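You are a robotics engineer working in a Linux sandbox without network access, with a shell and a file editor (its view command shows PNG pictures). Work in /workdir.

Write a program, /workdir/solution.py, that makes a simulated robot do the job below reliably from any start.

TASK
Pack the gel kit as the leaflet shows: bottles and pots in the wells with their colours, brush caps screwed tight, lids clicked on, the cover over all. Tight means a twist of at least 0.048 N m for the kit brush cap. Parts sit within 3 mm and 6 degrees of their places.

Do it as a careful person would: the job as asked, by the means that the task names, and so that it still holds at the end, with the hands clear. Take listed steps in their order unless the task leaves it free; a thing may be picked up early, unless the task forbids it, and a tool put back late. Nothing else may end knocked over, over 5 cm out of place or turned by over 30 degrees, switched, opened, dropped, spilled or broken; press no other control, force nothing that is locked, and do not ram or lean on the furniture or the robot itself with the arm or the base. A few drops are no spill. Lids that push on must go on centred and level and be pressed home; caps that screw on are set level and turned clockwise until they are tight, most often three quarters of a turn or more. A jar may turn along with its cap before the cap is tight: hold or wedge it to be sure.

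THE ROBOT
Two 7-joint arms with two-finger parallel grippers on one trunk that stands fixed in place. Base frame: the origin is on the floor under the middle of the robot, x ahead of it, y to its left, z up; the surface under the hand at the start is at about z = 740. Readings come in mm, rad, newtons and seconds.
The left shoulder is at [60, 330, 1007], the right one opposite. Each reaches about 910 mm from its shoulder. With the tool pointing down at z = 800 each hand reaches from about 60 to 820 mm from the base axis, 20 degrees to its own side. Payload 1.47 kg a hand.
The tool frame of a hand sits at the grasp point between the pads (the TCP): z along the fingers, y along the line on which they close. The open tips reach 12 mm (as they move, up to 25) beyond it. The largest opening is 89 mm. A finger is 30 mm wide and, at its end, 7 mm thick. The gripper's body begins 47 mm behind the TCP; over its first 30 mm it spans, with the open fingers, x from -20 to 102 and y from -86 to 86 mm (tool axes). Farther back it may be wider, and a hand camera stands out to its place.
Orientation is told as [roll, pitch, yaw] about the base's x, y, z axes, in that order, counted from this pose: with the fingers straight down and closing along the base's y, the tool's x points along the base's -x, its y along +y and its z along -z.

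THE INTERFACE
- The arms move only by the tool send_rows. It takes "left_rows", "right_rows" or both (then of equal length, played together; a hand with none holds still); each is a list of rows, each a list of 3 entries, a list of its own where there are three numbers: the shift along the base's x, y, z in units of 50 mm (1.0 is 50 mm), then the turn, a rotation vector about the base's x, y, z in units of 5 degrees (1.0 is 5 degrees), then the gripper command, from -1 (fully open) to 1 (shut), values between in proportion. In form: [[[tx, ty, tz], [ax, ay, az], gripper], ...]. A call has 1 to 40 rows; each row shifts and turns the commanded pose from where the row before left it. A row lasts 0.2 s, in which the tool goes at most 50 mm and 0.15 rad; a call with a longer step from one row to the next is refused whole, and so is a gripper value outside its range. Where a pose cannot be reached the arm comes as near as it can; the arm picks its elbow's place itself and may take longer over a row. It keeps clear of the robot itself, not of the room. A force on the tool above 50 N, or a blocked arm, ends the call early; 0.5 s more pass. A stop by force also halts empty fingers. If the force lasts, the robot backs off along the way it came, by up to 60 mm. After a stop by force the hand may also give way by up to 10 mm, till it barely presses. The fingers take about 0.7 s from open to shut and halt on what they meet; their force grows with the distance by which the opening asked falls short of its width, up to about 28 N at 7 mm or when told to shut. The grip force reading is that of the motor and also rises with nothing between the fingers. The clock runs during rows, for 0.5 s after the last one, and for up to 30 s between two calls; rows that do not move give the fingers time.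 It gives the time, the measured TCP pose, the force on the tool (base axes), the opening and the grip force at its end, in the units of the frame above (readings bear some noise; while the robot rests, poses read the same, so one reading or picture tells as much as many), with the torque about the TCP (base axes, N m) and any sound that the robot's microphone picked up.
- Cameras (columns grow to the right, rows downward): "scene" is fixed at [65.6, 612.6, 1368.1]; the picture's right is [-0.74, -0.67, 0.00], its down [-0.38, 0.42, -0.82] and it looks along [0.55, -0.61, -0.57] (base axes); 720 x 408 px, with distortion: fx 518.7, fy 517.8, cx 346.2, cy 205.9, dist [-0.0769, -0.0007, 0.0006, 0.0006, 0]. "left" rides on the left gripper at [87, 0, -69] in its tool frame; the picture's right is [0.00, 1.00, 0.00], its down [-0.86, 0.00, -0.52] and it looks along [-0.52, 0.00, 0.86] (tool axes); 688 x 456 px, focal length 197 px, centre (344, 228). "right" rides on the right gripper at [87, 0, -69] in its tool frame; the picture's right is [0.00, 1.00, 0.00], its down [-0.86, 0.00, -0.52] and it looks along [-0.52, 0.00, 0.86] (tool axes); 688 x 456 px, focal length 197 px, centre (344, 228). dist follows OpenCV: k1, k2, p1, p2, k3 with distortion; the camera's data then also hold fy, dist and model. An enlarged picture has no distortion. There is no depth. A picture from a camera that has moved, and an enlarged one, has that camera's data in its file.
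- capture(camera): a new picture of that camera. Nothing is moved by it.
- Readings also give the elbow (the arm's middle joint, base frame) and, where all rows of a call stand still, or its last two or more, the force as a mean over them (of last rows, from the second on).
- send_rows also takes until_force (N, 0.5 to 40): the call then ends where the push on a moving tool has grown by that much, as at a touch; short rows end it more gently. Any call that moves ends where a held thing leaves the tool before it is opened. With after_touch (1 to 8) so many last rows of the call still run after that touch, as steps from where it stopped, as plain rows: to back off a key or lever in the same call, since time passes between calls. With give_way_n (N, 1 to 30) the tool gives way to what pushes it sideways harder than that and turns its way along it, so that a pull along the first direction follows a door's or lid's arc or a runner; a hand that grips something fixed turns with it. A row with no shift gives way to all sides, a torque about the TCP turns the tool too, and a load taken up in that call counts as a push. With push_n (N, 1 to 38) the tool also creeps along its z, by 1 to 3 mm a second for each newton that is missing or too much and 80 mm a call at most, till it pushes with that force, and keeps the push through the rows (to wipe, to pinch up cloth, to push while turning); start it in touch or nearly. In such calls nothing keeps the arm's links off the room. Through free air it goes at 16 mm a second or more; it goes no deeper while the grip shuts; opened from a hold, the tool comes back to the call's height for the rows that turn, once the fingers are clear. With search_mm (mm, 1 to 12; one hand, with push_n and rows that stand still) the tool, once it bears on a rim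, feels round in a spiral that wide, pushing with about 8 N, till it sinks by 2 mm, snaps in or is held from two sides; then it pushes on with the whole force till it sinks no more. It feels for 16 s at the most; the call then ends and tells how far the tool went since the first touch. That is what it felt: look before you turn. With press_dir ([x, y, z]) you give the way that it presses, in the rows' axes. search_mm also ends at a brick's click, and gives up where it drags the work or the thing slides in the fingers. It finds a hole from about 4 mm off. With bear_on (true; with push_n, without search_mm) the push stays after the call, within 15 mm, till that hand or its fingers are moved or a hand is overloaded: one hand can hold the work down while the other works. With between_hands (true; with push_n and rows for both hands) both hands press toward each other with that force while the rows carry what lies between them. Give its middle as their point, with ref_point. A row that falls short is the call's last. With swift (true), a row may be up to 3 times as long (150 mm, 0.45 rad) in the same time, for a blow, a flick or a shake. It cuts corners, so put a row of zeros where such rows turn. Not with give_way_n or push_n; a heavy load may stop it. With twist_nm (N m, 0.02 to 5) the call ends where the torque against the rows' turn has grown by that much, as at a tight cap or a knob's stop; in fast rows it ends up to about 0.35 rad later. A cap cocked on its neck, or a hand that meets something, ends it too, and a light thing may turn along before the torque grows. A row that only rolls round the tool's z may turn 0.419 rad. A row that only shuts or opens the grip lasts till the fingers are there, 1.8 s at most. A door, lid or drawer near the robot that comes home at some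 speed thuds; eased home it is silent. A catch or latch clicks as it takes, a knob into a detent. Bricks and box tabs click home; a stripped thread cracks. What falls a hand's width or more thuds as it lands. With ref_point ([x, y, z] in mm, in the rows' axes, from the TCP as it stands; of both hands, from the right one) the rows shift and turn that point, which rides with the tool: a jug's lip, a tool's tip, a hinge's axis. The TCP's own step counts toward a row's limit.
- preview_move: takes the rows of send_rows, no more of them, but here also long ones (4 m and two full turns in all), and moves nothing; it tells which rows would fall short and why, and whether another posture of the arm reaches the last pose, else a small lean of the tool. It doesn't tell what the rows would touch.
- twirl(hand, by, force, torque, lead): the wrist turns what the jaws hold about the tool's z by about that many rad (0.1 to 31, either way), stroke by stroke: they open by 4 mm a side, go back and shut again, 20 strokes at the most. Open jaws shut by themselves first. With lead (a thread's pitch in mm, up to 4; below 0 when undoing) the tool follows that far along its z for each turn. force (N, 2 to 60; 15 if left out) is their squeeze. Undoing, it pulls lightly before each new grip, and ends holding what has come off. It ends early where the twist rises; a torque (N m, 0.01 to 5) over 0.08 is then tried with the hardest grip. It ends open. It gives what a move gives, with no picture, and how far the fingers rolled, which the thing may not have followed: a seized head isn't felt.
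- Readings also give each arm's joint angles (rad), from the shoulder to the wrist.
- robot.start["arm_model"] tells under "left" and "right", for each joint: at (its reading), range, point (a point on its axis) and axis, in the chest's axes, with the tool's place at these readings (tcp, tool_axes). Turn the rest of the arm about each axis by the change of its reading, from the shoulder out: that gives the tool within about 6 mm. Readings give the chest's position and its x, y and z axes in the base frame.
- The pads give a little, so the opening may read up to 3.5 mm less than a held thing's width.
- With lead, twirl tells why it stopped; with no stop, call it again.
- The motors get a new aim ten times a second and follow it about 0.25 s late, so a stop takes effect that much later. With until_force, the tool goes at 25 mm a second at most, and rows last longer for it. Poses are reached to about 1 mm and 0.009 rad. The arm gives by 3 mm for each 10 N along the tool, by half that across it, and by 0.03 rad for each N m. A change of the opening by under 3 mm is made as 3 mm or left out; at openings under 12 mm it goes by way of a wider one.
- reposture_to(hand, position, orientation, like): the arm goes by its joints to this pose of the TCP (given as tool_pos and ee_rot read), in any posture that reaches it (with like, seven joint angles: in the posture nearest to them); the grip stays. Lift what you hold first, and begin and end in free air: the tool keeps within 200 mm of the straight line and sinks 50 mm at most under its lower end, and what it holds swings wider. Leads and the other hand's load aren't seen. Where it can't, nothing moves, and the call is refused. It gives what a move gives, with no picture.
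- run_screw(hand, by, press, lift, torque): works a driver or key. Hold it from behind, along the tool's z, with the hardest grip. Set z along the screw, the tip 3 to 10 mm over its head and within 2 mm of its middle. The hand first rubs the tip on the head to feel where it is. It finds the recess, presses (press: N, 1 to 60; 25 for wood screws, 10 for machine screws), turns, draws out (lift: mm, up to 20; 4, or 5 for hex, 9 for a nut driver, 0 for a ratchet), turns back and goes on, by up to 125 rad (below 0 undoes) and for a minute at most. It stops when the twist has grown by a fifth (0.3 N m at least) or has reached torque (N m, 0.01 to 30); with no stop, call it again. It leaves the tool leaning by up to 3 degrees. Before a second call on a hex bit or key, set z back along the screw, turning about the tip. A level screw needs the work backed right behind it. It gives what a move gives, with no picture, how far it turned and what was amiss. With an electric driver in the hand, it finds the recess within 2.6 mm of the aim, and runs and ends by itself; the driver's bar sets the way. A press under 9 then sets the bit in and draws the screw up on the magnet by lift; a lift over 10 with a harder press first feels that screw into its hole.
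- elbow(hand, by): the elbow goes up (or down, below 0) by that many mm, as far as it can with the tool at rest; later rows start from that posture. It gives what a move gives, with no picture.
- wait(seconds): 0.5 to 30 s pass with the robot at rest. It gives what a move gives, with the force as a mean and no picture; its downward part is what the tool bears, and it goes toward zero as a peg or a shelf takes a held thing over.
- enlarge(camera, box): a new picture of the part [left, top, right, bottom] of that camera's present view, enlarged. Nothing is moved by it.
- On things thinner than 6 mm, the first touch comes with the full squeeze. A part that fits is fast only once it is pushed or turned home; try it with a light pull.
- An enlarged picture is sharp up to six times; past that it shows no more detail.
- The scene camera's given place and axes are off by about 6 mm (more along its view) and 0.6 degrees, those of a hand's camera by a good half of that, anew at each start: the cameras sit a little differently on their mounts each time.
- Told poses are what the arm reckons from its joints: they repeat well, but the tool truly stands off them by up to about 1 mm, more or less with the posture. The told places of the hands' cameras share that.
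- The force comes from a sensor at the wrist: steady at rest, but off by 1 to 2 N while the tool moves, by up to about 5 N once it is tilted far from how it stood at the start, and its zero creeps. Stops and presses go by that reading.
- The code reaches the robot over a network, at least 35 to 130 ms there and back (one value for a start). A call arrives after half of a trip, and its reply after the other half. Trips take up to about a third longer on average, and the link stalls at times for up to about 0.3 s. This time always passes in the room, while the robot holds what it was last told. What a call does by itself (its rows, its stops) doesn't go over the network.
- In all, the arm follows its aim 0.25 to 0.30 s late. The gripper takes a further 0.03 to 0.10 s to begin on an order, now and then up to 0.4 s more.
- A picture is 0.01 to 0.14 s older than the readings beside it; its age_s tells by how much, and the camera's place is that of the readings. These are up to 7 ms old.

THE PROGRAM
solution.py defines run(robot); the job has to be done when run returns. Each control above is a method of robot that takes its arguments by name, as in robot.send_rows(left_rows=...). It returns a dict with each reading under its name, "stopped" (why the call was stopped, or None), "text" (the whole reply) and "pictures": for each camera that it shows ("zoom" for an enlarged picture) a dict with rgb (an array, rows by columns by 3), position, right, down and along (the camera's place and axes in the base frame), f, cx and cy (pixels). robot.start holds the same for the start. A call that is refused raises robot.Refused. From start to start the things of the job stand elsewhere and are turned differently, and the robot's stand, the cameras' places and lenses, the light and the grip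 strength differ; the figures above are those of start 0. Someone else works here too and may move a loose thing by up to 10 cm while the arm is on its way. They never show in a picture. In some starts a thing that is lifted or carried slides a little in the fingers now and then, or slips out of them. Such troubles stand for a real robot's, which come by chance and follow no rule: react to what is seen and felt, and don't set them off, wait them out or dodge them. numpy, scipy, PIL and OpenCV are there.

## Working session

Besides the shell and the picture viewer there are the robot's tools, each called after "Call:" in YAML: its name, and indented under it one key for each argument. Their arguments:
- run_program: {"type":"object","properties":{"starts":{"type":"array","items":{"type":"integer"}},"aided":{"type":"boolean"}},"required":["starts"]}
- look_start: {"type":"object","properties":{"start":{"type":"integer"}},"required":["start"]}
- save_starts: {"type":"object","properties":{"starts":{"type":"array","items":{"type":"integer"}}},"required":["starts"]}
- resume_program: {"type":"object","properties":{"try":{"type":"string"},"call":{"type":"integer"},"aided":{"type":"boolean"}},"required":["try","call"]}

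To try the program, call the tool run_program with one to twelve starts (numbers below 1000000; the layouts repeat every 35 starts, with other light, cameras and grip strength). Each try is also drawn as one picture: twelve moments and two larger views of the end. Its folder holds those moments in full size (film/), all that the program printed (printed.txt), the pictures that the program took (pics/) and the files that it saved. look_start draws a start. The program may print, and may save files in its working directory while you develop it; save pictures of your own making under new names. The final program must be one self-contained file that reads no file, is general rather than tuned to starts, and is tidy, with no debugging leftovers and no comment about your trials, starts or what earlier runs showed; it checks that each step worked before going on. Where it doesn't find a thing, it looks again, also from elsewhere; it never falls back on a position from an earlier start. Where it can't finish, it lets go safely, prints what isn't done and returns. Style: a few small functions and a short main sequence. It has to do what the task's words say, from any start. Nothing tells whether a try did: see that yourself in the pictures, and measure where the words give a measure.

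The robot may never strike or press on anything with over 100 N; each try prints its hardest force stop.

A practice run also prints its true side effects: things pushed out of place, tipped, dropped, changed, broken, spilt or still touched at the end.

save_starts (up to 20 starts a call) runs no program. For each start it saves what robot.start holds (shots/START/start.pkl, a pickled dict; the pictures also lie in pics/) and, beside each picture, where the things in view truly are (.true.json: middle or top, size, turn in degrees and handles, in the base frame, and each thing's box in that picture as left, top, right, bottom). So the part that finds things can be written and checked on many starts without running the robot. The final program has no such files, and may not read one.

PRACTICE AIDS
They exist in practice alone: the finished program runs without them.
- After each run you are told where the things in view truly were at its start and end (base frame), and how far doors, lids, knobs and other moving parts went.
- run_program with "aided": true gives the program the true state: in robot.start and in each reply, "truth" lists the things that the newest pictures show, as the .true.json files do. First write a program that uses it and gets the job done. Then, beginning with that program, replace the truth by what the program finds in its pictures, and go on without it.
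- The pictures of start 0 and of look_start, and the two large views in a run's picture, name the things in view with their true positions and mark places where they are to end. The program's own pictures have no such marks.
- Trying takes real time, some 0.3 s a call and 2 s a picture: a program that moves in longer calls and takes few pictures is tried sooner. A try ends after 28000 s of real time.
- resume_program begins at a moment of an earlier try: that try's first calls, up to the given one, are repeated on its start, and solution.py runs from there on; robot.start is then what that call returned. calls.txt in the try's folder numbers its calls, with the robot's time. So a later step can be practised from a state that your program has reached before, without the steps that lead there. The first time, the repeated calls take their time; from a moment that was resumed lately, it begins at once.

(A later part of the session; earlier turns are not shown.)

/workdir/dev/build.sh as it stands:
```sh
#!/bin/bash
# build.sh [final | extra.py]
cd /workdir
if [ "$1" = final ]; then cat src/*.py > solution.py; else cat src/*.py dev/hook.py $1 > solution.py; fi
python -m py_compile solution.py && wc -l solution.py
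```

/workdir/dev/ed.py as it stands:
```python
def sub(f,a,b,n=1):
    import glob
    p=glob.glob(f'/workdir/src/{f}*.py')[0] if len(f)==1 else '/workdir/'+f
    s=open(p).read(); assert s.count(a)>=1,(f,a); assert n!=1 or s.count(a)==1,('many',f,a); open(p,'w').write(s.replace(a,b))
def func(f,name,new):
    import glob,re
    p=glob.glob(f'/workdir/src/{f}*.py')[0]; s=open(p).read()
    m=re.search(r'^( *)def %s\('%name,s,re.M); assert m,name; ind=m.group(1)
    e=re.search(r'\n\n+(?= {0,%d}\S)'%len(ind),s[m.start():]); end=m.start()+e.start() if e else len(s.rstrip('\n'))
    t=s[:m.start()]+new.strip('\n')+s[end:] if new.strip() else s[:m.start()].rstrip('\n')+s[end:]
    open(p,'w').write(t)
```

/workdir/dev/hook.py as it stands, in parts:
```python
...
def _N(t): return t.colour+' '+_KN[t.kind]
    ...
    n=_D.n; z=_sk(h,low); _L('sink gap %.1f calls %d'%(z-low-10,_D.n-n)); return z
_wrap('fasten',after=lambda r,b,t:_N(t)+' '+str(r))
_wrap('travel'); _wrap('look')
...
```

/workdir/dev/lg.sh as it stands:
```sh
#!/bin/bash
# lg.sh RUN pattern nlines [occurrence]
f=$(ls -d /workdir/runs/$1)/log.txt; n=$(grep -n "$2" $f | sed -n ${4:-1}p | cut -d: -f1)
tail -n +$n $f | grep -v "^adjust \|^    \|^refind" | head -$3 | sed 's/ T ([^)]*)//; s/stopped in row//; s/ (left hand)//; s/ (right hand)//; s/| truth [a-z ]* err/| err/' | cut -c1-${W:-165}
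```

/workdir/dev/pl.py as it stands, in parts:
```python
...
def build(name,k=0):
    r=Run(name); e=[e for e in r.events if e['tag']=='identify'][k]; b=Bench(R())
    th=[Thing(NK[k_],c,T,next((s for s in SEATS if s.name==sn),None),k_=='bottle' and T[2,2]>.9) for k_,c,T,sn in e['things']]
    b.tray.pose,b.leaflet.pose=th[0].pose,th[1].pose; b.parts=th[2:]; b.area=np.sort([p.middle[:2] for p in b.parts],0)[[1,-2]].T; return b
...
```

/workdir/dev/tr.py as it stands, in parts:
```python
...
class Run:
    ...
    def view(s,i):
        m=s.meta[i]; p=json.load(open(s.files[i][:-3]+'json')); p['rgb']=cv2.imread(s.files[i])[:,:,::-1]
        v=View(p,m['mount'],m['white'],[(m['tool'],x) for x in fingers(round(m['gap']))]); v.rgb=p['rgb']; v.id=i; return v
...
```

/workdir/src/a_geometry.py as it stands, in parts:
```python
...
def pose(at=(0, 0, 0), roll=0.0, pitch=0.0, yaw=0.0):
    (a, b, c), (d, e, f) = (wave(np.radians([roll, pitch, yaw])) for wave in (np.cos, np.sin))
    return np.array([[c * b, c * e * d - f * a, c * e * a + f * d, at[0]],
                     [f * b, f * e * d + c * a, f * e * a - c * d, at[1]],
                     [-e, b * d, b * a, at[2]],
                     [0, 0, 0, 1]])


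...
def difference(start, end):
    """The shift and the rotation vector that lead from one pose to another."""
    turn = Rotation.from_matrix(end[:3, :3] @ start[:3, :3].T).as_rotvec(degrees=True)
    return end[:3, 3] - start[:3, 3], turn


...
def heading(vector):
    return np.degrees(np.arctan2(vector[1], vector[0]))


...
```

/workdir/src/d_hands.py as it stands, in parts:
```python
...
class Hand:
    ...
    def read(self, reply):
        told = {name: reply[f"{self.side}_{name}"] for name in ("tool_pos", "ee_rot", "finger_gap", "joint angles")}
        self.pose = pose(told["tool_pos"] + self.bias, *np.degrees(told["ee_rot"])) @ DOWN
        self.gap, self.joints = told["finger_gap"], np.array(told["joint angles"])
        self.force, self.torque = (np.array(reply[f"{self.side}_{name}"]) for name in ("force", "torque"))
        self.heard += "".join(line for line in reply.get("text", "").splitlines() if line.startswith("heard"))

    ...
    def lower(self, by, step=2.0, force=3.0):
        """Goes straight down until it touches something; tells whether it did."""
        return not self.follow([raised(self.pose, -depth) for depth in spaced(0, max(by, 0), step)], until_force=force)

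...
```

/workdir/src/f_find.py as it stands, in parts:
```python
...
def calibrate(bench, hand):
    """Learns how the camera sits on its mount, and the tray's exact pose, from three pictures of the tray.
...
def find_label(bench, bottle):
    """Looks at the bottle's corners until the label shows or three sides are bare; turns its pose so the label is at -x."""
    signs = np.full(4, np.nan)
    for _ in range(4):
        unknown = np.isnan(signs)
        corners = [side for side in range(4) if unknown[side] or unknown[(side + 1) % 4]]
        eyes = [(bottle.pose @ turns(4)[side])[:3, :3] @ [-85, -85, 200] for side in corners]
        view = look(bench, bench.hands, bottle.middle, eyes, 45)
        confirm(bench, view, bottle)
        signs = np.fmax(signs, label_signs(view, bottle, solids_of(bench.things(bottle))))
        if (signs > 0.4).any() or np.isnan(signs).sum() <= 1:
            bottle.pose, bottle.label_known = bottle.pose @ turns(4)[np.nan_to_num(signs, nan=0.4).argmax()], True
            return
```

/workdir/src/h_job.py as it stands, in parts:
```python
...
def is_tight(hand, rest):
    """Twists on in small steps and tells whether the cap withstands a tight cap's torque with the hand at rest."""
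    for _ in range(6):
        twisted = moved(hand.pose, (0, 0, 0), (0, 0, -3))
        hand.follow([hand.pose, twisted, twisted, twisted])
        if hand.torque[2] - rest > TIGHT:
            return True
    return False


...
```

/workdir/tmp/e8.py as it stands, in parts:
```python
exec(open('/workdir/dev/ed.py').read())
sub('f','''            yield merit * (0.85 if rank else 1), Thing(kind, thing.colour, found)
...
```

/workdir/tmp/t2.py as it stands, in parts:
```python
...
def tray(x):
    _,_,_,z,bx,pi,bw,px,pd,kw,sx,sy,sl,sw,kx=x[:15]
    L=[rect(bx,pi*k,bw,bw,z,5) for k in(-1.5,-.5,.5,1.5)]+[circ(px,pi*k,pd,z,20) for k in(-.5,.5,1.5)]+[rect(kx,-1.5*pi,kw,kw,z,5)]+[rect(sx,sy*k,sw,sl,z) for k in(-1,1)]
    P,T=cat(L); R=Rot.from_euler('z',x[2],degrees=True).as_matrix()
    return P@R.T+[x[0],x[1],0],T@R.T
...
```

```bash
cd /workdir; python - <<'E'
exec(open('dev/ed.py').read())
sub('h','''    for _ in range(4):
        if not hand.lower(hand.pose[2, 3] - lowest''','''    for _ in range(6):
        if not hand.lower(hand.pose[2, 3] - lowest''')
sub('dev/hook.py',"_N(t)+' '+str(r))","_N(t)+' done')")
E
cat > tmp/c4.py <<'E'
# calibrate as in src on logged pictures
exec(open('/workdir/dev/sv.py').read())
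for name in sys.argv[1:]:
    r=Run(name); ids=sorted(r.meta); e=[e for e in r.events if e['tag']=='identify'][0]; b=build(name); b.parts=[]
    for h in b.hands:
        cal=[i for i in ids if i<min(e['views']) and r.meta[i]['side']==h.side][-3:]; it=iter(cal)
        look=lambda *a: r.view(next(it))
        b.tray.pose=pose(b.tray.pose[:3,3]+[4,-3,0],yaw=2); calibrate(b,h)
        print(name,h.side,h.mount_error[:3,3].round(1),difference(np.eye(4),h.mount_error)[1].round(2),b.tray.pose[:2,3].round(1),heading(b.tray.pose[:,0]).round(2),np.round(h.white,2))
E
cat dev/tr.py | head -12; python tmp/c4.py 029_start22 029_start23 029_start20; dev/build.sh
```

```text
exec(open('/workdir/dev/load.py').read())
sys.path.insert(0,'/workdir/dev')
from mont import mont
NK={v:k for k,v in KN.items()}
class Run:
    def __init__(s,name):
        s.d=sorted(glob.glob('/workdir/runs/'+name))[-1]; t=pickle.load(open(s.d+'/trace.pkl','rb')); s.meta,s.events=t['views'],t['events']
        s.files=dict(zip(sorted(s.meta),sorted(glob.glob(s.d+'/pics/*_zoom.png'),key=lambda f:int(os.path.basename(f).split('_')[0]))[-len(s.meta):]))
    def view(s,i):
        m=s.meta[i]; p=json.load(open(s.files[i][:-3]+'json')); p['rgb']=cv2.imread(s.files[i])[:,:,::-1]
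        v=View(p,m['mount'],m['white'],[(m['tool'],x) for x in fingers(round(m['gap']))]); v.rgb=p['rgb']; v.id=i; return v
    def things(s,i): return [Thing(NK[k],c,T,seat) for k,c,T,seat in s.meta[i]['things']]
029_start22 left [ 4.7  0.  -1.2] [ 0.1   0.15 -0.02] [580.5  49.5] -0.17 [ 0.04 -0.13]
029_start22 right [-3.1  0.6 -4.8] [-0.02 -0.17 -0.02] [578.5  50.2] 0.03 [ 0.04 -0.13]
029_start23 left [  2.2  -3.4 -10.4] [0.01 0.11 0.06] [680.7  49.6] 0.12 [ 0.02 -0.12]
029_start23 right [-3.8 -0.7 -2.5] [-0.31 -0.04  0.  ] [680.8  49. ] 0.11 [ 0.06 -0.15]
029_start20 left [-2.2 -2.6  1.7] [ 0.05 -0.13 -0.03] [631.1 100.9] 0.19 [ 0.07 -0.17]
029_start20 right [-1.7  2.2  0. ] [-0.19 -0.38 -0.07] [631.2 100.6] 0.13 [ 0.13 -0.21]
1735 solution.py
```

Call:
run_program:
  starts: [20,23,24,25,26,27]
  aided: true

```text
start 20: the program ran to its end; ended at 1058 s after 705 calls; force stops 0; side effects: none; picture: runs/030_start20/film.png
truly, at the start (base frame, mm): red kit bottle middle [434.0, 321.0, 760.0], turned 52.0 degrees; pink kit bottle middle [574.0, 434.0, 760.0], turned -97.0 degrees; purple kit bottle middle [589.0, 490.0, 760.0], turned -49.0 degrees; teal kit bottle middle [516.0, 287.0, 760.0], turned 171.0 degrees; gold glitter pot middle [605.0, -67.0, 755.0], turned -90.0 degrees; silver glitter pot middle [788.0, -55.0, 755.0], turned 105.0 degrees; blue glitter pot middle [398.0, 154.0, 755.0], turned 65.0 degrees; buffing block middle [738.0, 63.0, 768.0], turned -92.0 degrees; mini emery board middle [511.0, 184.0, 757.0], turned -86.0 degrees; mini emery board middle [518.0, 80.0, 757.0], turned -86.0 degrees; clear kit cover middle [687.0, 333.0, 786.0], turned 100.0 degrees; kit brush cap middle [568.0, -123.0, 749.0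], turned -49.0 degrees; kit brush cap middle [646.0, -209.0, 749.0], turned -76.0 degrees; kit brush cap middle [526.0, -24.0, 749.0], turned -107.0 degrees; kit brush cap middle [636.0, -360.0, 749.0], turned -161.0 degrees; pot lid middle [436.0, 34.0, 745.0], turned 48.0 degrees
truly, at the end (base frame, mm): red kit bottle middle [670.0, 172.0, 772.0], turned -90.0 degrees; pink kit bottle middle [670.0, 124.0, 772.0], turned -90.0 degrees; purple kit bottle middle [670.0, 76.0, 772.0], turned -90.0 degrees; teal kit bottle middle [670.0, 28.0, 772.0], turned -90.0 degrees; gold glitter pot middle [624.0, 172.0, 767.0], turned -42.0 degrees; silver glitter pot middle [624.0, 124.0, 767.0], turned 86.0 degrees; blue glitter pot middle [625.0, 76.0, 767.0], turned 94.0 degrees; buffing block middle [625.0, 28.0, 779.0], turned -90.0 degrees; mini emery board middle [582.0, 54.0, 765.0], turned -90.0 degrees; mini emery board middle [582.0, 146.0, 765.0], turned -90.0 degrees; clear kit cover middle [630.0, 99.0, 798.0], turned 90.0 degrees; kit brush cap middle [670.0, 124.0, 787.0], turned 0.0 degrees; kit brush cap middle [670.0, 76.0, 787.0], turned 80.0 degrees; kit brush cap middle [670.0, 172.0, 787.0], turned 54.0 degrees; kit brush cap middle [670.0, 28.0, 787.0], turned 52.0 degrees; pot lid middle [624.0, 172.0, 781.0], turned 93.0 degrees
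The kit is packed.
clock 1058 wall 1214 cpu 44 calls 705

start 23: the program ran to its end; ended at 1371 s after 865 calls; force stops 0; side effects: none; picture: runs/030_start23/film.png
truly, at the start (base frame, mm): red kit bottle middle [498.0, 263.0, 760.0], turned -49.0 degrees; pink kit bottle middle [588.0, 195.0, 760.0], turned -63.0 degrees; purple kit bottle middle [803.0, 83.0, 760.0], turned 66.0 degrees; teal kit bottle middle [640.0, 271.0, 760.0], turned -88.0 degrees; gold glitter pot middle [590.0, -312.0, 755.0], turned -79.0 degrees; silver glitter pot middle [486.0, -139.0, 755.0], turned 98.0 degrees; blue glitter pot middle [674.0, -210.0, 755.0], turned -82.0 degrees; buffing block middle [583.0, -87.0, 768.0], turned -117.0 degrees; mini emery board middle [507.0, 111.0, 757.0], turned -88.0 degrees; mini emery board middle [511.0, 8.0, 757.0], turned -88.0 degrees; clear kit cover middle [638.0, 449.0, 786.0], turned 99.0 degrees; kit brush cap middle [584.0, -9.0, 749.0], turned 156.0 degrees; kit brush cap middle [828.0, 5.0, 749.0], turned -151.0 degrees; kit brush cap middle [839.0, -215.0, 749.0], turned 24.0 degrees; kit brush cap middle [636.0, -122.0, 749.0], turned -160.0 degrees; pot lid middle [738.0, 188.0, 745.0], turned -173.0 degrees
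truly, at the end (base frame, mm): red kit bottle middle [721.0, 122.0, 772.0], turned -90.0 degrees; pink kit bottle middle [721.0, 74.0, 772.0], turned -90.0 degrees; purple kit bottle middle [721.0, 26.0, 772.0], turned -90.0 degrees; teal kit bottle middle [721.0, -22.0, 772.0], turned -91.0 degrees; gold glitter pot middle [674.0, 122.0, 767.0], turned -108.0 degrees; silver glitter pot middle [674.0, 74.0, 767.0], turned 143.0 degrees; blue glitter pot middle [674.0, 26.0, 767.0], turned -96.0 degrees; buffing block middle [675.0, -22.0, 779.0], turned 180.0 degrees; mini emery board middle [633.0, 2.0, 765.0], turned -90.0 degrees; mini emery board middle [633.0, 97.0, 765.0], turned -90.0 degrees; clear kit cover middle [681.0, 50.0, 798.0], turned -90.0 degrees; kit brush cap middle [721.0, 122.0, 787.0], turned -13.0 degrees; kit brush cap middle [721.0, 26.0, 787.0], turned 36.0 degrees; kit brush cap middle [721.0, -22.0, 787.0], turned -114.0 degrees; kit brush cap middle [721.0, 74.0, 787.0], turned 77.0 degrees; pot lid middle [674.0, 122.0, 781.0], turned -112.0 degrees
cap on the teal bottle: the fingers did not close on the part
The kit is packed.
clock 1371 wall 1514 cpu 93 calls 865

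start 24: the program ran to its end; ended at 1577 s after 976 calls; force stops 0; side effects: none; picture: runs/030_start24/film.png
truly, at the start (base frame, mm): red kit bottle middle [718.0, 9.0, 760.0], turned 175.0 degrees; pink kit bottle middle [369.0, 1.0, 760.0], turned 113.0 degrees; purple kit bottle middle [702.0, 81.0, 760.0], turned 96.0 degrees; teal kit bottle middle [444.0, 299.0, 760.0], turned 152.0 degrees; gold glitter pot middle [802.0, -255.0, 755.0], turned 162.0 degrees; silver glitter pot middle [594.0, -165.0, 755.0], turned -61.0 degrees; blue glitter pot middle [411.0, -226.0, 755.0], turned 131.0 degrees; buffing block middle [660.0, -135.0, 768.0], turned -166.0 degrees; mini emery board middle [455.0, 145.0, 757.0], turned -87.0 degrees; mini emery board middle [461.0, 42.0, 757.0], turned -87.0 degrees; clear kit cover middle [587.0, 249.0, 786.0], turned 95.0 degrees; kit brush cap middle [409.0, -96.0, 749.0], turned -128.0 degrees; kit brush cap middle [543.0, -323.0, 749.0], turned -146.0 degrees; kit brush cap middle [485.0, -160.0, 749.0], turned -145.0 degrees; kit brush cap middle [724.0, -79.0, 749.0], turned -107.0 degrees; pot lid middle [527.0, -252.0, 745.0], turned -143.0 degrees
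truly, at the end (base frame, mm): red kit bottle middle [621.0, 72.0, 772.0], turned -90.0 degrees; pink kit bottle middle [621.0, 24.0, 772.0], turned -91.0 degrees; purple kit bottle middle [621.0, -24.0, 772.0], turned -90.0 degrees; teal kit bottle middle [621.0, -72.0, 772.0], turned -90.0 degrees; gold glitter pot middle [575.0, 72.0, 767.0], turned 174.0 degrees; silver glitter pot middle [574.0, 24.0, 767.0], turned -74.0 degrees; blue glitter pot middle [575.0, -25.0, 767.0], turned 116.0 degrees; buffing block middle [576.0, -72.0, 779.0], turned -180.0 degrees; mini emery board middle [533.0, -47.0, 765.0], turned -90.0 degrees; mini emery board middle [533.0, 47.0, 765.0], turned -90.0 degrees; clear kit cover middle [581.0, 0.0, 798.0], turned 90.0 degrees; kit brush cap middle [621.0, 24.0, 787.0], turned 82.0 degrees; kit brush cap middle [621.0, 72.0, 787.0], turned 94.0 degrees; kit brush cap middle [621.0, -24.0, 787.0], turned -11.0 degrees; kit brush cap middle [621.0, -72.0, 787.0], turned -10.0 degrees; pot lid middle [575.0, -25.0, 781.0], turned -114.0 degrees
buffing block: the part does not sit in its place
buffing block: the fingers met something
buffing block: the fingers met something
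The kit is packed.
clock 1577 wall 1724 cpu 104 calls 976

start 25: the program ran to its end; ended at 1238 s after 762 calls; force stops 0; side effects: none; picture: runs/030_start25/film.png
truly, at the start (base frame, mm): red kit bottle middle [382.0, 359.0, 760.0], turned 61.0 degrees; pink kit bottle middle [477.0, 82.0, 760.0], turned 77.0 degrees; purple kit bottle middle [482.0, -103.0, 760.0], turned -87.0 degrees; teal kit bottle middle [448.0, 479.0, 760.0], turned 104.0 degrees; gold glitter pot middle [381.0, -149.0, 755.0], turned 103.0 degrees; silver glitter pot middle [552.0, -94.0, 755.0], turned 115.0 degrees; blue glitter pot middle [834.0, -266.0, 755.0], turned -158.0 degrees; buffing block middle [420.0, 6.0, 768.0], turned 86.0 degrees; mini emery board middle [421.0, 228.0, 757.0], turned -89.0 degrees; mini emery board middle [423.0, 124.0, 757.0], turned -89.0 degrees; clear kit cover middle [590.0, 311.0, 786.0], turned 100.0 degrees; kit brush cap middle [540.0, -194.0, 749.0], turned -48.0 degrees; kit brush cap middle [762.0, -84.0, 749.0], turned 26.0 degrees; kit brush cap middle [685.0, -74.0, 749.0], turned 61.0 degrees; kit brush cap middle [427.0, -291.0, 748.0], turned -120.0 degrees; pot lid middle [430.0, -88.0, 745.0], turned -108.0 degrees
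truly, at the end (base frame, mm): red kit bottle middle [621.0, 122.0, 772.0], turned -90.0 degrees; pink kit bottle middle [620.0, 74.0, 772.0], turned -90.0 degrees; purple kit bottle middle [620.0, 26.0, 772.0], turned -90.0 degrees; teal kit bottle middle [620.0, -22.0, 772.0], turned -90.0 degrees; gold glitter pot middle [574.0, 122.0, 767.0], turned 87.0 degrees; silver glitter pot middle [575.0, 74.0, 767.0], turned 86.0 degrees; blue glitter pot middle [574.0, 26.0, 767.0], turned -165.0 degrees; buffing block middle [574.0, -22.0, 779.0], turned 0.0 degrees; mini emery board middle [532.0, 2.0, 765.0], turned -90.0 degrees; mini emery board middle [533.0, 96.0, 765.0], turned -90.0 degrees; clear kit cover middle [581.0, 50.0, 798.0], turned 90.0 degrees; kit brush cap middle [621.0, 122.0, 787.0], turned 99.0 degrees; kit brush cap middle [620.0, -22.0, 787.0], turned 113.0 degrees; kit brush cap middle [620.0, 26.0, 787.0], turned 40.0 degrees; kit brush cap middle [620.0, 74.0, 787.0], turned 92.0 degrees; pot lid middle [574.0, 122.0, 781.0], turned -62.0 degrees
cap on the teal bottle: a part is not where it was seen
The kit is packed.
clock 1238 wall 1373 cpu 72 calls 762

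start 26: the program ran to its end; ended at 2456 s after 1816 calls; force stops 1, the hardest at 51 N; side effects: none; picture: runs/030_start26/film.png
truly, at the start (base frame, mm): red kit bottle middle [513.0, 374.0, 760.0], turned -177.0 degrees; pink kit bottle middle [710.0, 176.0, 760.0], turned 48.0 degrees; purple kit bottle middle [476.0, 237.0, 760.0], turned -123.0 degrees; teal kit bottle middle [599.0, 209.0, 760.0], turned 36.0 degrees; gold glitter pot middle [457.0, -163.0, 755.0], turned 156.0 degrees; silver glitter pot middle [570.0, -96.0, 755.0], turned 49.0 degrees; blue glitter pot middle [703.0, -23.0, 755.0], turned 116.0 degrees; buffing block middle [559.0, -330.0, 768.0], turned -108.0 degrees; mini emery board middle [438.0, 135.0, 757.0], turned -101.0 degrees; mini emery board middle [419.0, 33.0, 757.0], turned -101.0 degrees; clear kit cover middle [677.0, 398.0, 786.0], turned 173.0 degrees; kit brush cap middle [601.0, -228.0, 749.0], turned 2.0 degrees; kit brush cap middle [714.0, 93.0, 749.0], turned 165.0 degrees; kit brush cap middle [776.0, -254.0, 749.0], turned -104.0 degrees; kit brush cap middle [787.0, -21.0, 748.0], turned 64.0 degrees; pot lid middle [397.0, -66.0, 745.0], turned 12.0 degrees
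truly, at the end (base frame, mm): red kit bottle middle [624.0, 120.0, 772.0], turned -90.0 degrees; pink kit bottle middle [624.0, 72.0, 772.0], turned -90.0 degrees; purple kit bottle middle [624.0, 23.0, 772.0], turned -90.0 degrees; teal kit bottle middle [625.0, -25.0, 772.0], turned -90.0 degrees; gold glitter pot middle [578.0, 120.0, 767.0], turned 140.0 degrees; silver glitter pot middle [578.0, 72.0, 767.0], turned 20.0 degrees; blue glitter pot middle [578.0, 24.0, 767.0], turned 92.0 degrees; buffing block middle [559.0, -330.0, 768.0], turned -108.0 degrees; mini emery board middle [438.0, 135.0, 757.0], turned -101.0 degrees; mini emery board middle [419.0, 33.0, 757.0], turned -101.0 degrees; clear kit cover middle [677.0, 398.0, 786.0], turned 173.0 degrees; kit brush cap middle [624.0, 120.0, 787.0], turned 59.0 degrees; kit brush cap middle [624.0, 23.0, 787.0], turned 17.0 degrees; kit brush cap middle [625.0, -25.0, 787.0], turned 111.0 degrees; kit brush cap middle [624.0, 72.0, 787.0], turned 157.0 degrees; pot lid middle [578.0, 120.0, 781.0], turned 57.0 degrees
cap on the purple bottle: a part is not where it was seen
lid on the blue pot: the hand was stopped on its way
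lid on the blue pot: the hand was stopped on its way
lid on the blue pot: it did not take
lid on the blue pot: the hand was stopped on its way
lid on the blue pot: the hand was stopped on its way
lid on the blue pot: the hand was stopped on its way
lid on the blue pot: the hand was stopped on its way
lid on the blue pot: the hand was stopped on its way
lid on the blue pot: the hand was stopped on its way
lid on the blue pot: the hand was stopped on its way
lid on the blue pot: it did not take
lid on the blue pot: the hand was stopped on its way
lid on the blue pot: the hand was stopped on its way
lid on the blue pot: the hand was stopped on its way
lid on the blue pot: the hand was stopped on its way
lid on the blue pot: the hand was stopped on its way
lid on the blue pot: the hand was stopped on its way
Gave up: too many setbacks
Not done: lid on the blue pot, left emery board, right emery board, buffing block, cover
clock 2456 wall 2515 cpu 194 calls 1816

start 27: the program ran to its end; ended at 1269 s after 793 calls; force stops 0; side effects: none; picture: runs/030_start27/film.png
truly, at the start (base frame, mm): red kit bottle middle [381.0, 274.0, 760.0], turned -7.0 degrees; pink kit bottle middle [579.0, 229.0, 760.0], turned 138.0 degrees; purple kit bottle middle [476.0, 57.0, 760.0], turned -154.0 degrees; teal kit bottle middle [718.0, 79.0, 760.0], turned -63.0 degrees; gold glitter pot middle [763.0, -307.0, 755.0], turned -148.0 degrees; silver glitter pot middle [457.0, -149.0, 755.0], turned -112.0 degrees; blue glitter pot middle [515.0, -309.0, 755.0], turned 160.0 degrees; buffing block middle [522.0, -251.0, 768.0], turned 74.0 degrees; mini emery board middle [386.0, 139.0, 757.0], turned -87.0 degrees; mini emery board middle [391.0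, 35.0, 757.0], turned -87.0 degrees; clear kit cover middle [679.0, 357.0, 786.0], turned 6.0 degrees; kit brush cap middle [418.0, -79.0, 749.0], turned 129.0 degrees; kit brush cap middle [621.0, -414.0, 749.0], turned 16.0 degrees; kit brush cap middle [401.0, -236.0, 749.0], turned -176.0 degrees; kit brush cap middle [734.0, -28.0, 749.0], turned 5.0 degrees; pot lid middle [586.0, -162.0, 745.0], turned 152.0 degrees
truly, at the end (base frame, mm): red kit bottle middle [621.0, 121.0, 772.0], turned -91.0 degrees; pink kit bottle middle [620.0, 74.0, 772.0], turned -90.0 degrees; purple kit bottle middle [620.0, 26.0, 772.0], turned -90.0 degrees; teal kit bottle middle [620.0, -22.0, 772.0], turned -91.0 degrees; gold glitter pot middle [575.0, 122.0, 767.0], turned -146.0 degrees; silver glitter pot middle [575.0, 74.0, 767.0], turned -145.0 degrees; blue glitter pot middle [574.0, 27.0, 767.0], turned 174.0 degrees; buffing block middle [575.0, -22.0, 779.0], turned 90.0 degrees; mini emery board middle [533.0, 3.0, 765.0], turned -90.0 degrees; mini emery board middle [533.0, 96.0, 765.0], turned -90.0 degrees; clear kit cover middle [580.0, 50.0, 798.0], turned -90.0 degrees; kit brush cap middle [621.0, 121.0, 787.0], turned -15.0 degrees; kit brush cap middle [620.0, 26.0, 787.0], turned 151.0 degrees; kit brush cap middle [620.0, 74.0, 787.0], turned 100.0 degrees; kit brush cap middle [620.0, -22.0, 787.0], turned 106.0 degrees; pot lid middle [575.0, 74.0, 781.0], turned -176.0 degrees
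gold pot: the fingers did not close on the part
left emery board: the part slipped out of the fingers
The kit is packed.
clock 1269 wall 1396 cpu 72 calls 793
```

```bash
cd /workdir; W=230 dev/lg.sh 030_start26 "==== lid on the blue" 70 1
```

```text
deliver ==== lid on the blue pot t997 call 613
plan_for black lid 4.0 right grasp (726.9 -361.9 767.8) (0 -0 180) open 46 hold (-0.0 -0.0 27.8) -> lid on the blue pot 0.6s
pick 
  #614 t1003 l 21 (300.4 449.3 1020.4) (-0.1 20.1 179.8) F (-0.1 -0.5 -0.1) gap 14.3 q (-31 74 2)
  #616 t1008 r 21 (727.9 -361.0 822.9) (0.1 0.2 179.7) F (0.9 1.0 1.2) gap 43.1 q (-38 69 15)
  #617 t1009 r 1 (727.7 -361.0 822.4) (0.1 0.2 179.7) F (1.1 0.5 1.3) gap 46.4 q (-38 69 15)
  #618 view r (727.17 -361.73 822.62) (0.0 0.1 179.7) bend 0.88 slack 54
confirm black lid (727.0 -361.8 740.0) y-1.3 t0.0 | no truth near
  #619 t1010 r 1 (727.7 -361.0 822.4) (0.0 0.2 178.5) F (1.1 0.5 1.7) gap 46.4 q (-37 69 16)
  #620 t1013 r 14 u (727.6 -361.2 768.3) (0.1 0.1 178.5) F (1.0 0.2 1.5) gap 46.4 q (-39 63 17)
  #621 t1015 r 1 (727.6 -361.2 768.4) (0.1 0.2 178.5) F (1.0 0.2 1.7) gap 34.1 q (-39 63 17)
  #622 t1016 r 2 (727.2 -360.9 823.1) (0.0 0.1 178.6) F (1.0 0.8 1.1) gap 34.1 q (-36 68 16)
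put 
  #624 t1021 r 19 (574.7 27.5 828.1) (0.0 -0.3 -135.2) F (0.9 0.7 1.5) gap 34.1 q (-43 67 13)
  #625 view r (573.94 26.86 828.16) (-0.0 -0.3 224.8) bend 0.83 slack 93
check_hold (0.25 0.14 28.04) at (574.1 26.8 800.1) y44.8 t0.2 | no truth near
check_tray (579.7 49.4 739.9) y-0.0 t0.0
  #626 t1022 r 1 (573.4 25.8 817.0) (0.0 -0.2 -134.7) F (1.1 0.5 1.4) gap 34.1 q (-44 65 13)
  #627 view r (572.84 25.19 817.34) (-0.0 -0.3 225.3) bend 0.81 slack 97
check_hold (0.27 0.14 28.07) at (573.0 25.2 789.3) y45.3 t0.1 | no truth near
check_tray (580.0 49.4 740.1) y-0.0 t0.0
  #628 t1022 r 1 (575.1 25.4 817.4) (0.0 -0.2 -135.2) F (1.0 0.9 1.4) gap 34.1 q (-44 65 14)
  #629 view r (574.48 24.82 817.67) (-0.0 -0.3 224.8) bend 0.82 slack 96
check_hold (0.26 0.13 28.07) at (574.6 24.8 789.6) y44.8 t0.1 | no truth near
check_tray (579.8 49.1 740.3) y-0.0 t0.0
  #630 t1023 r 1 (574.1 25.7 818.7) (0.2 0.5 -135.2) F (1.0 0.7 1.4) gap 34.1 q (-44 64 14)
  #631 view r (573.40 25.08 818.75) (0.1 0.5 224.8) bend 0.80 slack 100
check_hold (0.26 0.13 28.07) at (573.9 25.3 790.7) y44.8 t0.6 | no truth near
check_tray (579.7 49.1 740.0) y-0.0 t0.0
  #632 t1024 r 1 (574.5 25.7 817.5) (-0.1 -0.5 -135.2) F (1.1 0.7 1.3) gap 34.1 q (-44 66 13)
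insert 
  #633 t1028 r 20 u (574.3 26.1 804.6) (-0.1 -0.4 -135.1) F (1.1 0.8 2.4) gap 34.1 q (-44 64 14)  14: touch
  #634 t1028 r 1 (574.4 26.1 804.6) (0.0 -0.4 -135.2) F (1.0 0.4 3.9) gap 34.1 q (-44 64 14)
  #635 t1029 r 1 (574.3 26.1 804.5) (0.0 -0.4 -135.2) F (1.2 0.7 4.3) gap 34.1 q (-44 64 14)
  #636 t1030 r 1 (574.5 26.3 804.4) (0.0 -0.4 -135.2) F (0.9 0.3 5.8) gap 34.1 q (-44 64 14)
sink gap -0.1 calls 4
  #637 t1031 r 1 (574.3 26.1 804.4) (-0.1 -0.4 -135.2) F (1.3 0.8 1.7) gap 42.9 q (-44 64 14)
  #638 t1032 r 2 (574.2 26.7 857.3) (-0.1 -0.4 -135.1) F (0.9 0.9 1.2) gap 42.9 q (-41 69 12)
press 
  #639 t1038 r 23 (301.2 -450.7 1020.1) (0.0 20.1 -179.8) F (0.8 0.9 1.3) gap 42.9 q (-44 86 15)
  #640 t1043 r reposture_to (300.2 -449.7 1019.7) (0.1 19.8 179.9) F (1.1 1.3 1.8) gap 42.9 q (2 65 -29)
  #642 t1048 l 21 (573.6 23.6 857.5) (0.0 -0.2 149.3) F (-0.2 -0.7 -0.1) gap 14.3 q (15 58 -9)
  #643 t1049 l 1 (573.7 23.6 857.7) (0.0 -0.1 149.3) F (0.0 -0.6 0.0) gap 14.3 q (15 58 -9)
  #644 view l (573.71 24.22 857.72) (0.0 -0.2 149.3) bend 0.83 slack 117
check_tray (579.6 50.8 740.5) y-0.0 t0.0
  #645 t1050 l 1 (574.3 25.7 857.6) (0.0 -0.1 149.3) F (0.0 -0.5 -0.1) gap 14.3 q (15 57 -10)
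  #646 t1052 l 9 u (574.2 25.4 823.1) (0.0 -0.1 149.3) F (0.1 -0.6 0.1) gap 14.3 q (16 53 -10)
  #647 t1054 l 7 u (574.4 25.2 811.9) (0.0 -0.1 149.3) F (-0.1 -0.2 0.8) gap 14.3 q (17 52 -10)  7: touch
  #648 t1055 l 1 (574.5 25.4 811.7) (0.1 0.0 149.2) F (-1.0 -1.0 3.4) gap 14.3 q (17 52 -10)
  #649 t1056 l 1 (574.6 25.3 811.6) (0.1 0.2 149.3) F (-1.0 -0.1 6.2) gap 14.3 q (17 51 -10)
  #650 t1057 l 1 (574.8 25.1 811.4) (0.1 0.3 149.3) F (-1.8 0.7 9.0) gap 14.3 q (17 51 -10)
  #651 t1058 l 1 (574.8 25.2 811.5) (0.1 0.4 149.3) F (-1.8 -0.1 11.3) gap 14.3 q (17 51 -11)
  #652 t1058 l 1 (575.1 25.2 811.5) (0.2 0.5 149.3) F (-2.3 0.3 12.9) gap 14.3 q (17 51 -11)
  #653 t1059 l 1 (575.1 25.1 811.4) (0.1 0.6 149.3) F (-2.8 0.8 15.6) gap 14.3 q (17 51 -11)
  #654 t1060 l 1 (575.1 25.0 811.2) (0.1 0.7 149.3) F (-2.6 1.0 17.9) gap 14.3 q (17 50 -11)
  #655 t1061 l 1 (575.1 24.8 811.1) (0.1 0.8 149.3) F (-4.1 1.5 21.3) gap 14.7 q (17 50 -11)
  #656 t1062 l 1 (575.1 24.9 811.0) (0.2 0.9 149.3) F (-3.9 1.0 23.4) gap 14.7 q (17 50 -11)
  #657 t1063 l 1 (574.2 24.6 809.7) (-0.1 1.2 149.3) F (-2.4 1.0 25.3) gap 10.3 q (17 50 -10) heard: snap
  #658 t1064 l 2 (569.0 28.5 843.8) (0.3 -1.1 149.3) F (-0.3 -0.6 -0.2) gap 14.3 q (15 56 -9)  2: the held thing left the tool; the commanded pose is now the measured one
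!! press: the hand was stopped on its way
!! fasten: the hand was stopped on its way
  #659 t1065 l 1 (569.1 28.4 843.4) (0.3 -1.1 149.3) F (0.1 -0.5 0.1) gap 22.4 q (15 56 -9)
  #660 t1070 l 22 (299.3 450.7 1020.9) (0.2 19.8 180.0) F (0.1 -0.7 0.0) gap 22.4 q (-30 74 1)
  #661 t1071 r 1 (300.3 -449.9 1019.8) (0.1 19.7 180.0) F (0.9 1.3 1.8) gap 50.8 q (2 65 -29)
survey 
  #663 t1074 l 13 (332.3 171.5 1075.6) (-0.1 10.1 149.9) F (-0.1 -0.4 0.0) gap 22.4 q (-7 75 7)
  #664 t1076 l 1 (332.3 171.7 1075.5) (-0.1 10.1 149.9) F (-0.2 -0.2 -0.1) gap 88.9 q (-7 74 7)
  #665 view l (332.28 172.21 1075.86) (-0.1 10.0 149.9) bend 0.96 slack 291
  #667 t1078 l 8 (497.4 163.0 1075.1) (-0.1 9.8 159.1) F (0.2 -0.4 0.1) gap 88.9 q (-4 68 3)
  #668 view l (497.48 163.85 1075.52) (-0.1 9.8 159.1) bend 0.92 slack 188
```

```bash
cd /workdir; W=200 dev/lg.sh 030_start24 "==== buffing" 45 1; grep -n "deliver ====\|^fasten\|^!!\|^plan_for\|^inspect\|^survey missing\|^confirm" runs/030_start24/log.txt | sed -n '/==== buffing/,$p' | head -40 | cut -c1-200
```

```text
deliver ==== buffing block t1115 call 656
plan_for peach block 3.7 right grasp (657.6 -135.4 784.7) (-0 -10 194) open 36 hold (2.0 0.0 17.3) -> buffing block 0.2s
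pick 
  #657 t1121 l 24 (299.0 450.5 1020.1) (0.2 19.9 -180.0) F (0.6 -0.3 1.2) gap 12.8 q (-44 87 15)
  #659 t1127 r 21 (659.0 -135.0 841.6) (-0.1 -10.0 -165.8) F (0.5 -0.7 1.1) gap 13.9 q (-3 76 5)
  #660 t1129 r 1 (658.5 -134.2 840.5) (-0.1 -10.2 -165.9) F (0.4 -0.8 0.8) gap 36.0 q (-3 76 5)
  #661 view r (657.45 -133.94 840.46) (-0.2 -10.2 194.1) bend 0.97 slack 45
confirm peach block (656.6 -135.7 767.3) y13.8 t0.0 | err (-3.4 -0.7 -0.7) yaw -166.0 tilt 0
  #662 t1130 r 1 (658.7 -136.6 839.4) (0.2 -9.7 -166.4) F (0.3 -0.8 0.5) gap 36.0 q (-3 75 6)
  #663 t1133 r 14 u (658.3 -136.3 784.9) (0.2 -9.8 -166.4) F (0.3 -0.8 0.7) gap 36.0 q (-3 69 6)
  #664 t1135 r 1 (658.6 -136.2 785.3) (0.2 -9.7 -166.4) F (-0.3 -0.8 3.0) gap 19.2 q (-3 69 6)
  #665 t1136 r 2 (657.8 -136.1 840.3) (0.2 -9.6 -166.4) F (0.1 -0.5 0.2) gap 19.2 q (-3 75 6)
put 
  #667 t1138 r 10 (577.4 -72.5 829.6) (-0.2 -10.4 180.0) F (0.3 -0.5 0.9) gap 19.2 q (1 65 25)
  #668 view r (576.27 -72.48 829.01) (-0.3 -10.5 179.9) bend 0.91 slack 101
check_hold (1.78 0.04 17.10) at (574.9 -72.4 811.9) y-0.1 t0.6 | err (-3.1 -0.4 0.9) yaw 180.0 tilt 1
check_tray (582.1 -0.9 739.9) y-0.1 t0.0
  #669 t1140 r 1 (578.9 -73.0 818.5) (0.1 -9.7 179.9) F (0.6 -1.0 1.1) gap 19.2 q (1 63 25)
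  #670 view r (577.20 -72.43 818.31) (0.1 -9.6 179.9) bend 0.89 slack 105
check_hold (1.82 0.62 17.14) at (576.1 -73.1 801.1) y-0.1 t0.4 | err (-2.9 -1.1 0.1) yaw 180.0 tilt 0
check_tray (581.6 -0.4 740.1) y0.0 t0.0
  #671 t1141 r 1 (577.4 -72.1 817.8) (0.0 -10.1 179.9) F (0.6 -0.8 0.8) gap 19.2 q (1 64 25)
  #672 view r (576.51 -72.26 817.68) (-0.1 -10.1 179.9) bend 0.89 slack 104
check_hold (1.85 0.78 17.16) at (575.3 -73.0 800.5) y-0.1 t0.2 | err (-3.7 -1.0 0.5) yaw 180.0 tilt 0
check_tray (582.3 -1.2 740.1) y0.0 t0.0
  #673 t1142 r 1 (578.3 -72.6 817.6) (0.4 -10.3 179.8) F (0.4 -0.4 0.3) gap 19.2 q (1 64 25)
  #674 view r (577.45 -72.27 817.67) (0.4 -10.3 179.8) bend 0.90 slack 101
check_hold (1.83 0.80 17.16) at (576.2 -73.2 800.5) y-0.1 t0.5 | err (-2.8 -1.2 0.5) yaw 180.0 tilt 1
check_tray (582.8 -0.6 740.0) y0.0 t0.0
  #675 t1143 r 1 (579.8 -72.3 818.6) (0.0 -10.1 -179.5) F (0.4 -0.5 0.6) gap 19.2 q (1 64 24)
insert 
  #676 t1145 r 27 u (579.9 -71.7 811.2) (0.0 -10.1 -179.6) F (0.3 -0.5 1.0) gap 19.2 q (1 63 24)  9: touch
  #677 t1146 r 1 (579.9 -72.5 811.1) (-0.1 -10.0 -179.5) F (0.3 0.3 2.6) gap 19.6 q (1 63 24)
  #678 t1147 r 1 (579.9 -72.5 811.1) (0.0 -10.0 -179.6) F (-0.6 -0.6 4.8) gap 19.2 q (1 63 24)
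sink gap 14.1 calls 3
  #679 t1148 r 2 (578.0 -72.0 816.6) (0.0 -10.1 -179.6) F (0.5 -0.8 0.7) gap 19.2 q (1 64 24)
  #680 t1150 r 25 u (578.4 -71.9 811.3) (0.0 -10.1 -179.6) F (0.4 -0.8 1.0) gap 19.2 q (1 63 24)  7: touch
  #681 t1150 r 1 (578.6 -71.8 811.3) (0.0 -10.0 -179.6) F (0.1 -0.8 3.0) gap 19.2 q (1 63 24)
  #682 t1151 r 1 (578.6 -71.8 811.3) (0.0 -10.0 -179.6) F (0.6 -0.5 3.2) gap 19.2 q (1 63 24)
  #683 t1152 r 1 (578.5 -71.7 811.2) (0.1 -9.8 -179.6) F (-1.1 -1.2 5.4) gap 19.2 q (1 63 25)
sink gap 14.2 calls 4
  #684 t1153 r 2 (580.0 -72.7 815.2) (-0.1 -10.4 -179.6) F (0.6 -0.8 0.5) gap 19.2 q (1 64 24)
  #685 t1155 r 24 u (580.2 -72.0 811.1) (-0.1 -10.3 -179.6) F (0.4 -0.7 1.0) gap 19.2 q (1 63 24)  6: touch
  #686 t1156 r 1 (580.4 -71.9 811.1) (-0.2 -10.3 -179.6) F (0.2 -0.8 2.6) gap 19.2 q (1 63 24)
  #687 t1157 r 1 (580.3 -71.9 811.1) (-0.2 -10.2 -179.5) F (0.2 -0.1 4.5) gap 19.6 q (1 63 24)
1008:deliver ==== buffing block t1115 call 656
1009:plan_for peach block 3.7 right grasp (657.6 -135.4 784.7) (-0 -10 194) open 36 hold (2.0 0.0 17.3) -> buffing block 0.2s
1016:confirm peach block (656.6 -135.7 767.3) y13.8 t0.0 | truth buffing block err (-3.4 -0.7 -0.7) yaw -166.0 tilt 0
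1160:confirm peach block (571.3 -72.3 779.3) y0.4 t0.0 | truth buffing block err (-3.7 -0.3 0.3) yaw -180.0 tilt 0
1161:!! put: the part does not sit in its place
1163:!! deliver: the part does not sit in its place
1202:inspect [811, 815] peach block from (574.7 -72.0 779.3) y0.9 t0.0: 0.21 (575.8 -70.5 779.3) y0.3 t0.0 | truth buffing block err (0.8 1.5 0.3) yaw -180.0 tilt 0
1207:inspect [818, 821] gold cover from (669.1 257.1 740.0) y94.8 t0.0: 0.48 (669.0 257.2 740.0) y94.6 t0.0 | truth clear kit cover err (1.0 0.2 0.0) yaw 95.0 tilt 0
1208:survey missing []
1213:deliver ==== buffing block t1321 call 821
1214:plan_for peach block 5.0 right grasp (575.8 -70.5 794.6) (-0 -0 180) open 36 hold (-0.0 0.0 15.3) -> buffing block 0.2s
1221:confirm peach block (572.3 -72.4 779.3) y0.5 t0.0 | truth buffing block err (-2.7 -0.4 0.3) yaw -180.0 tilt 0
1224:!! pick: the fingers met something
1226:!! deliver: the fingers met something
1278:inspect [871, 875] peach block from (574.6 -72.5 779.3) y-0.2 t0.0: 0.16 (575.7 -70.5 784.6) y1.1 t178.8 | truth buffing block err (0.7 1.5 5.6) yaw -180.0 tilt 0
1279:survey missing []
1284:deliver ==== buffing block t1407 call 875
1285:plan_for peach block 5.9 left grasp (575.7 -70.2 799.9) (1 -0 181) open 36 hold (0.0 0.0 15.3) -> buffing block 0.3s
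1291:confirm peach block (576.3 -71.2 784.6) y-1.7 t178.8 | truth buffing block err (1.3 0.8 5.6) yaw -180.0 tilt 0
1294:!! pick: the fingers met something
1296:!! deliver: the fingers met something
1333:inspect [924, 928] peach block from (574.1 -72.8 779.3) y-2.0 t0.0: 0.20 (572.8 -73.5 779.3) y0.5 t0.0 | truth buffing block err (-2.2 -1.5 0.3) yaw -180.0 tilt 0
1334:survey missing []
1339:deliver ==== buffing block t1499 call 928
1340:plan_for peach block 8.2 right grasp (572.9 -79.6 798.6) (-0 35 271) open 36 hold (-6.0 -0.0 19.3) -> buffing block 0.3s
1347:confirm peach block (573.3 -72.2 779.3) y0.5 t0.0 | truth buffing block err (-1.7 -0.2 0.3) yaw -180.0 tilt 0
1379:confirm peach block (574.0 -72.5 779.3) y0.2 t0.0 | truth buffing block err (-2.0 -0.5 0.3) yaw -180.0 tilt 0
1380:fasten peach block done
1381:deliver ==== cover t1532 call 951
1382:plan_for gold cover 1.8 left grasp (669.0 257.2 844.3) (-0 -0 95) open 24 hold (0.0 0.0 104.3) -> cover 0.1s
1389:confirm gold cover (668.8 257.3 740.0) y94.7 t0.0 | truth clear kit cover err (0.8 0.3 0.0) yaw 95.0 tilt 0
1419:confirm gold cover (581.5 0.7 752.0) y89.8 t0.0 | truth clear kit cover err (0.5 0.7 0.0) yaw 90.0 tilt 0
1420:fasten gold cover done
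```

```bash
cd /workdir; for r in 23 25 26 27; do echo "== $r"; grep -n "deliver ====\|^!!\|^plan_for\|^inspect\|^survey missing\|^confirm" runs/030_start$r/log.txt | grep -B3 -A7 "!! pick\|!! confirm\|!! put" | head -24 | cut -c1-190; done
```

```text
== 23
575:deliver ==== cap on the teal bottle t666 call 387
576:plan_for white cap 27.1 right grasp (842.3 -225.5 772.7) (-0 35 149) open 73 hold (-25.6 0.0 11.5) -> spot (571.5 -203.3 748.6) y60.0 t90.0 8.6s
583:confirm white cap (836.9 -211.2 748.6) y-65.6 t90.0 | truth kit brush cap err (-0.1 -0.3 -0.3) yaw 24.0 tilt 90
587:!! pick: the fingers did not close on the part
589:!! deliver: the fingers did not close on the part
627:inspect [440, 443] white cap from (833.6 -300.6 748.6) y-73.0 t90.0: 0.57 (832.9 -300.8 748.6) y-72.9 t90.0 | truth kit brush cap err (0.3 -0.1 -0.3) yaw 17.0 tilt 90
628:survey missing []
642:deliver ==== cap on the teal bottle t759 call 443
643:plan_for white cap 23.6 right grasp (831.6 -309.9 772.5) (0 30 127) open 51 hold (-18.5 -0.0 16.9) -> spot (571.5 -203.3 748.6) y60.0 t90.0 8.6s
649:confirm white cap (832.5 -300.9 748.6) y-72.9 t90.0 | truth kit brush cap err (-0.1 -0.2 -0.3) yaw 17.0 tilt 90
670:confirm white cap (570.7 -203.6 748.6) y60.9 t90.0 | truth kit brush cap err (0.8 -0.7 -0.3) yaw 151.0 tilt 90
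== 25
471:confirm white cap (473.3 -168.7 748.6) y30.2 t90.0 | truth kit brush cap err (0.1 0.6 0.7) yaw 120.0 tilt 90
533:deliver ==== cap on the teal bottle t648 call 352
534:plan_for white cap 16.2 right grasp (752.6 -65.9 772.0) (0 -20 316) open 51 hold (-13.9 -0.0 29.9) -> cap on the teal bottle 10.8s
541:!! confirm: a part is not where it was seen
542:!! pick: a part is not where it was seen
544:!! deliver: a part is not where it was seen
582:inspect [402, 405] white cap from (761.1 -156.2 748.6) y130.4 t90.0: 0.35 (761.9 -155.7 748.6) y130.3 t90.0 | truth kit brush cap err (-0.0 1.6 -0.3) yaw 40.0 tilt 90
583:survey missing []
597:deliver ==== cap on the teal bottle t738 call 405
598:plan_for white cap 10.0 right grasp (742.2 -132.5 772.5) (-0 -30 310) open 29 hold (-14.5 0.0 35.9) -> cap on the teal bottle 0.1s
604:confirm white cap (762.1 -156.3 748.6) y130.3 t90.0 | truth kit brush cap err (0.2 1.1 -0.3) yaw 40.0 tilt 90
664:deliver ==== gold pot t840 call 453
== 26
371:confirm white cap (790.2 -24.3 748.6) y154.2 t90.0 | truth kit brush cap err (-0.9 -1.4 0.7) yaw 64.0 tilt 90
432:deliver ==== cap on the purple bottle t474 call 282
433:plan_for white cap 10.7 left grasp (707.8 74.5 772.0) (-0 -20 75) open 29 hold (-13.9 0.0 29.9) -> cap on the purple bottle 0.2s
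439:!! confirm: a part is not where it was seen
440:!! pick: a part is not where it was seen
442:!! deliver: a part is not where it was seen
483:inspect [333, 337] white cap from (715.5 162.3 748.6) y-108.6 t90.0: 0.38 (715.4 161.2 748.6) y-108.7 t90.0 | truth kit brush cap err (-1.0 -0.1 -0.3) yaw 161.0 tilt 90
484:survey missing []
499:deliver ==== cap on the purple bottle t560 call 337
500:plan_for white cap 8.9 left grasp (705.6 132.3 772.5) (0 -30 71) open 29 hold (-14.5 0.0 35.9) -> cap on the purple bottle 0.2s
507:confirm white cap (716.4 164.3 748.6) y-108.6 t90.0 | truth kit brush cap err (0.0 3.1 -0.3) yaw 161.0 tilt 90
568:deliver ==== cap on the teal bottle t664 call 387
== 27
562:deliver ==== gold pot t701 call 388
563:plan_for gold pot 5.4 right grasp (761.6 -306.1 783.0) (0 -0 180) open 44 hold (0.0 -0.0 43.0) -> gold pot 0.6s
569:confirm gold pot (761.8 -307.4 740.0) y0.4 t0.0 | truth gold glitter pot err (-1.2 -0.4 0.0) yaw -148.0 tilt 0
573:!! pick: the fingers did not close on the part
575:!! deliver: the fingers did not close on the part
614:inspect [441, 444] gold pot from (726.2 -266.9 740.0) y1.2 t0.0: 0.29 (725.7 -267.6 740.0) y-2.7 t0.0 | truth gold glitter pot err (-1.3 0.4 0.0) yaw -147.0 tilt 0
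615:survey missing []
628:deliver ==== gold pot t781 call 444
629:plan_for gold pot 4.3 right grasp (725.7 -267.6 783.0) (-0 -0 192) open 44 hold (0.0 -0.0 43.0) -> gold pot 0.5s
635:confirm gold pot (726.2 -268.5 740.0) y-0.6 t0.0 | truth gold glitter pot err (-0.8 -0.5 0.0) yaw -147.0 tilt 0
666:confirm gold pot (573.2 122.7 752.0) y-1.1 t0.0 | truth gold glitter pot err (-0.8 -0.3 0.0) yaw -146.0 tilt 0
--
948:deliver ==== left emery board t1052 call 640
949:plan_for rose board 4.5 left grasp (389.4 34.5 787.0) (0 -0 94) open 16 hold (-0.0 -0.0 30.0) -> left emery board 0.2s
955:confirm rose board (391.1 46.1 757.0) y2.9 t90.0 | truth mini emery board err (0.1 11.1 0.0) yaw -87.0 tilt 0
960:!! pick: the part slipped out of the fingers
962:!! deliver: the part slipped out of the fingers
1001:inspect [694, 697] rose board from (389.7 33.6 757.0) y2.7 t90.0: 0.58 (391.7 33.9 757.0) y2.2 t90.0 | truth mini emery board err (0.7 -0.1 0.0) yaw -88.0 tilt 0
1002:survey missing []
1009:deliver ==== left emery board t1132 call 697
1010:plan_for rose board 4.9 left grasp (391.7 33.9 786.0) (0 -0 92) open 16 hold (0.0 -0.0 29.0) -> left emery board 0.2s
1016:confirm rose board (392.2 33.6 757.0) y2.3 t90.0 | truth mini emery board err (1.2 -0.4 0.0) yaw -88.0 tilt 0
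1047:confirm rose board (533.7 97.1 765.0) y-0.2 t90.0 | truth mini emery board err (0.7 1.1 0.0) yaw -90.0 tilt 0
```

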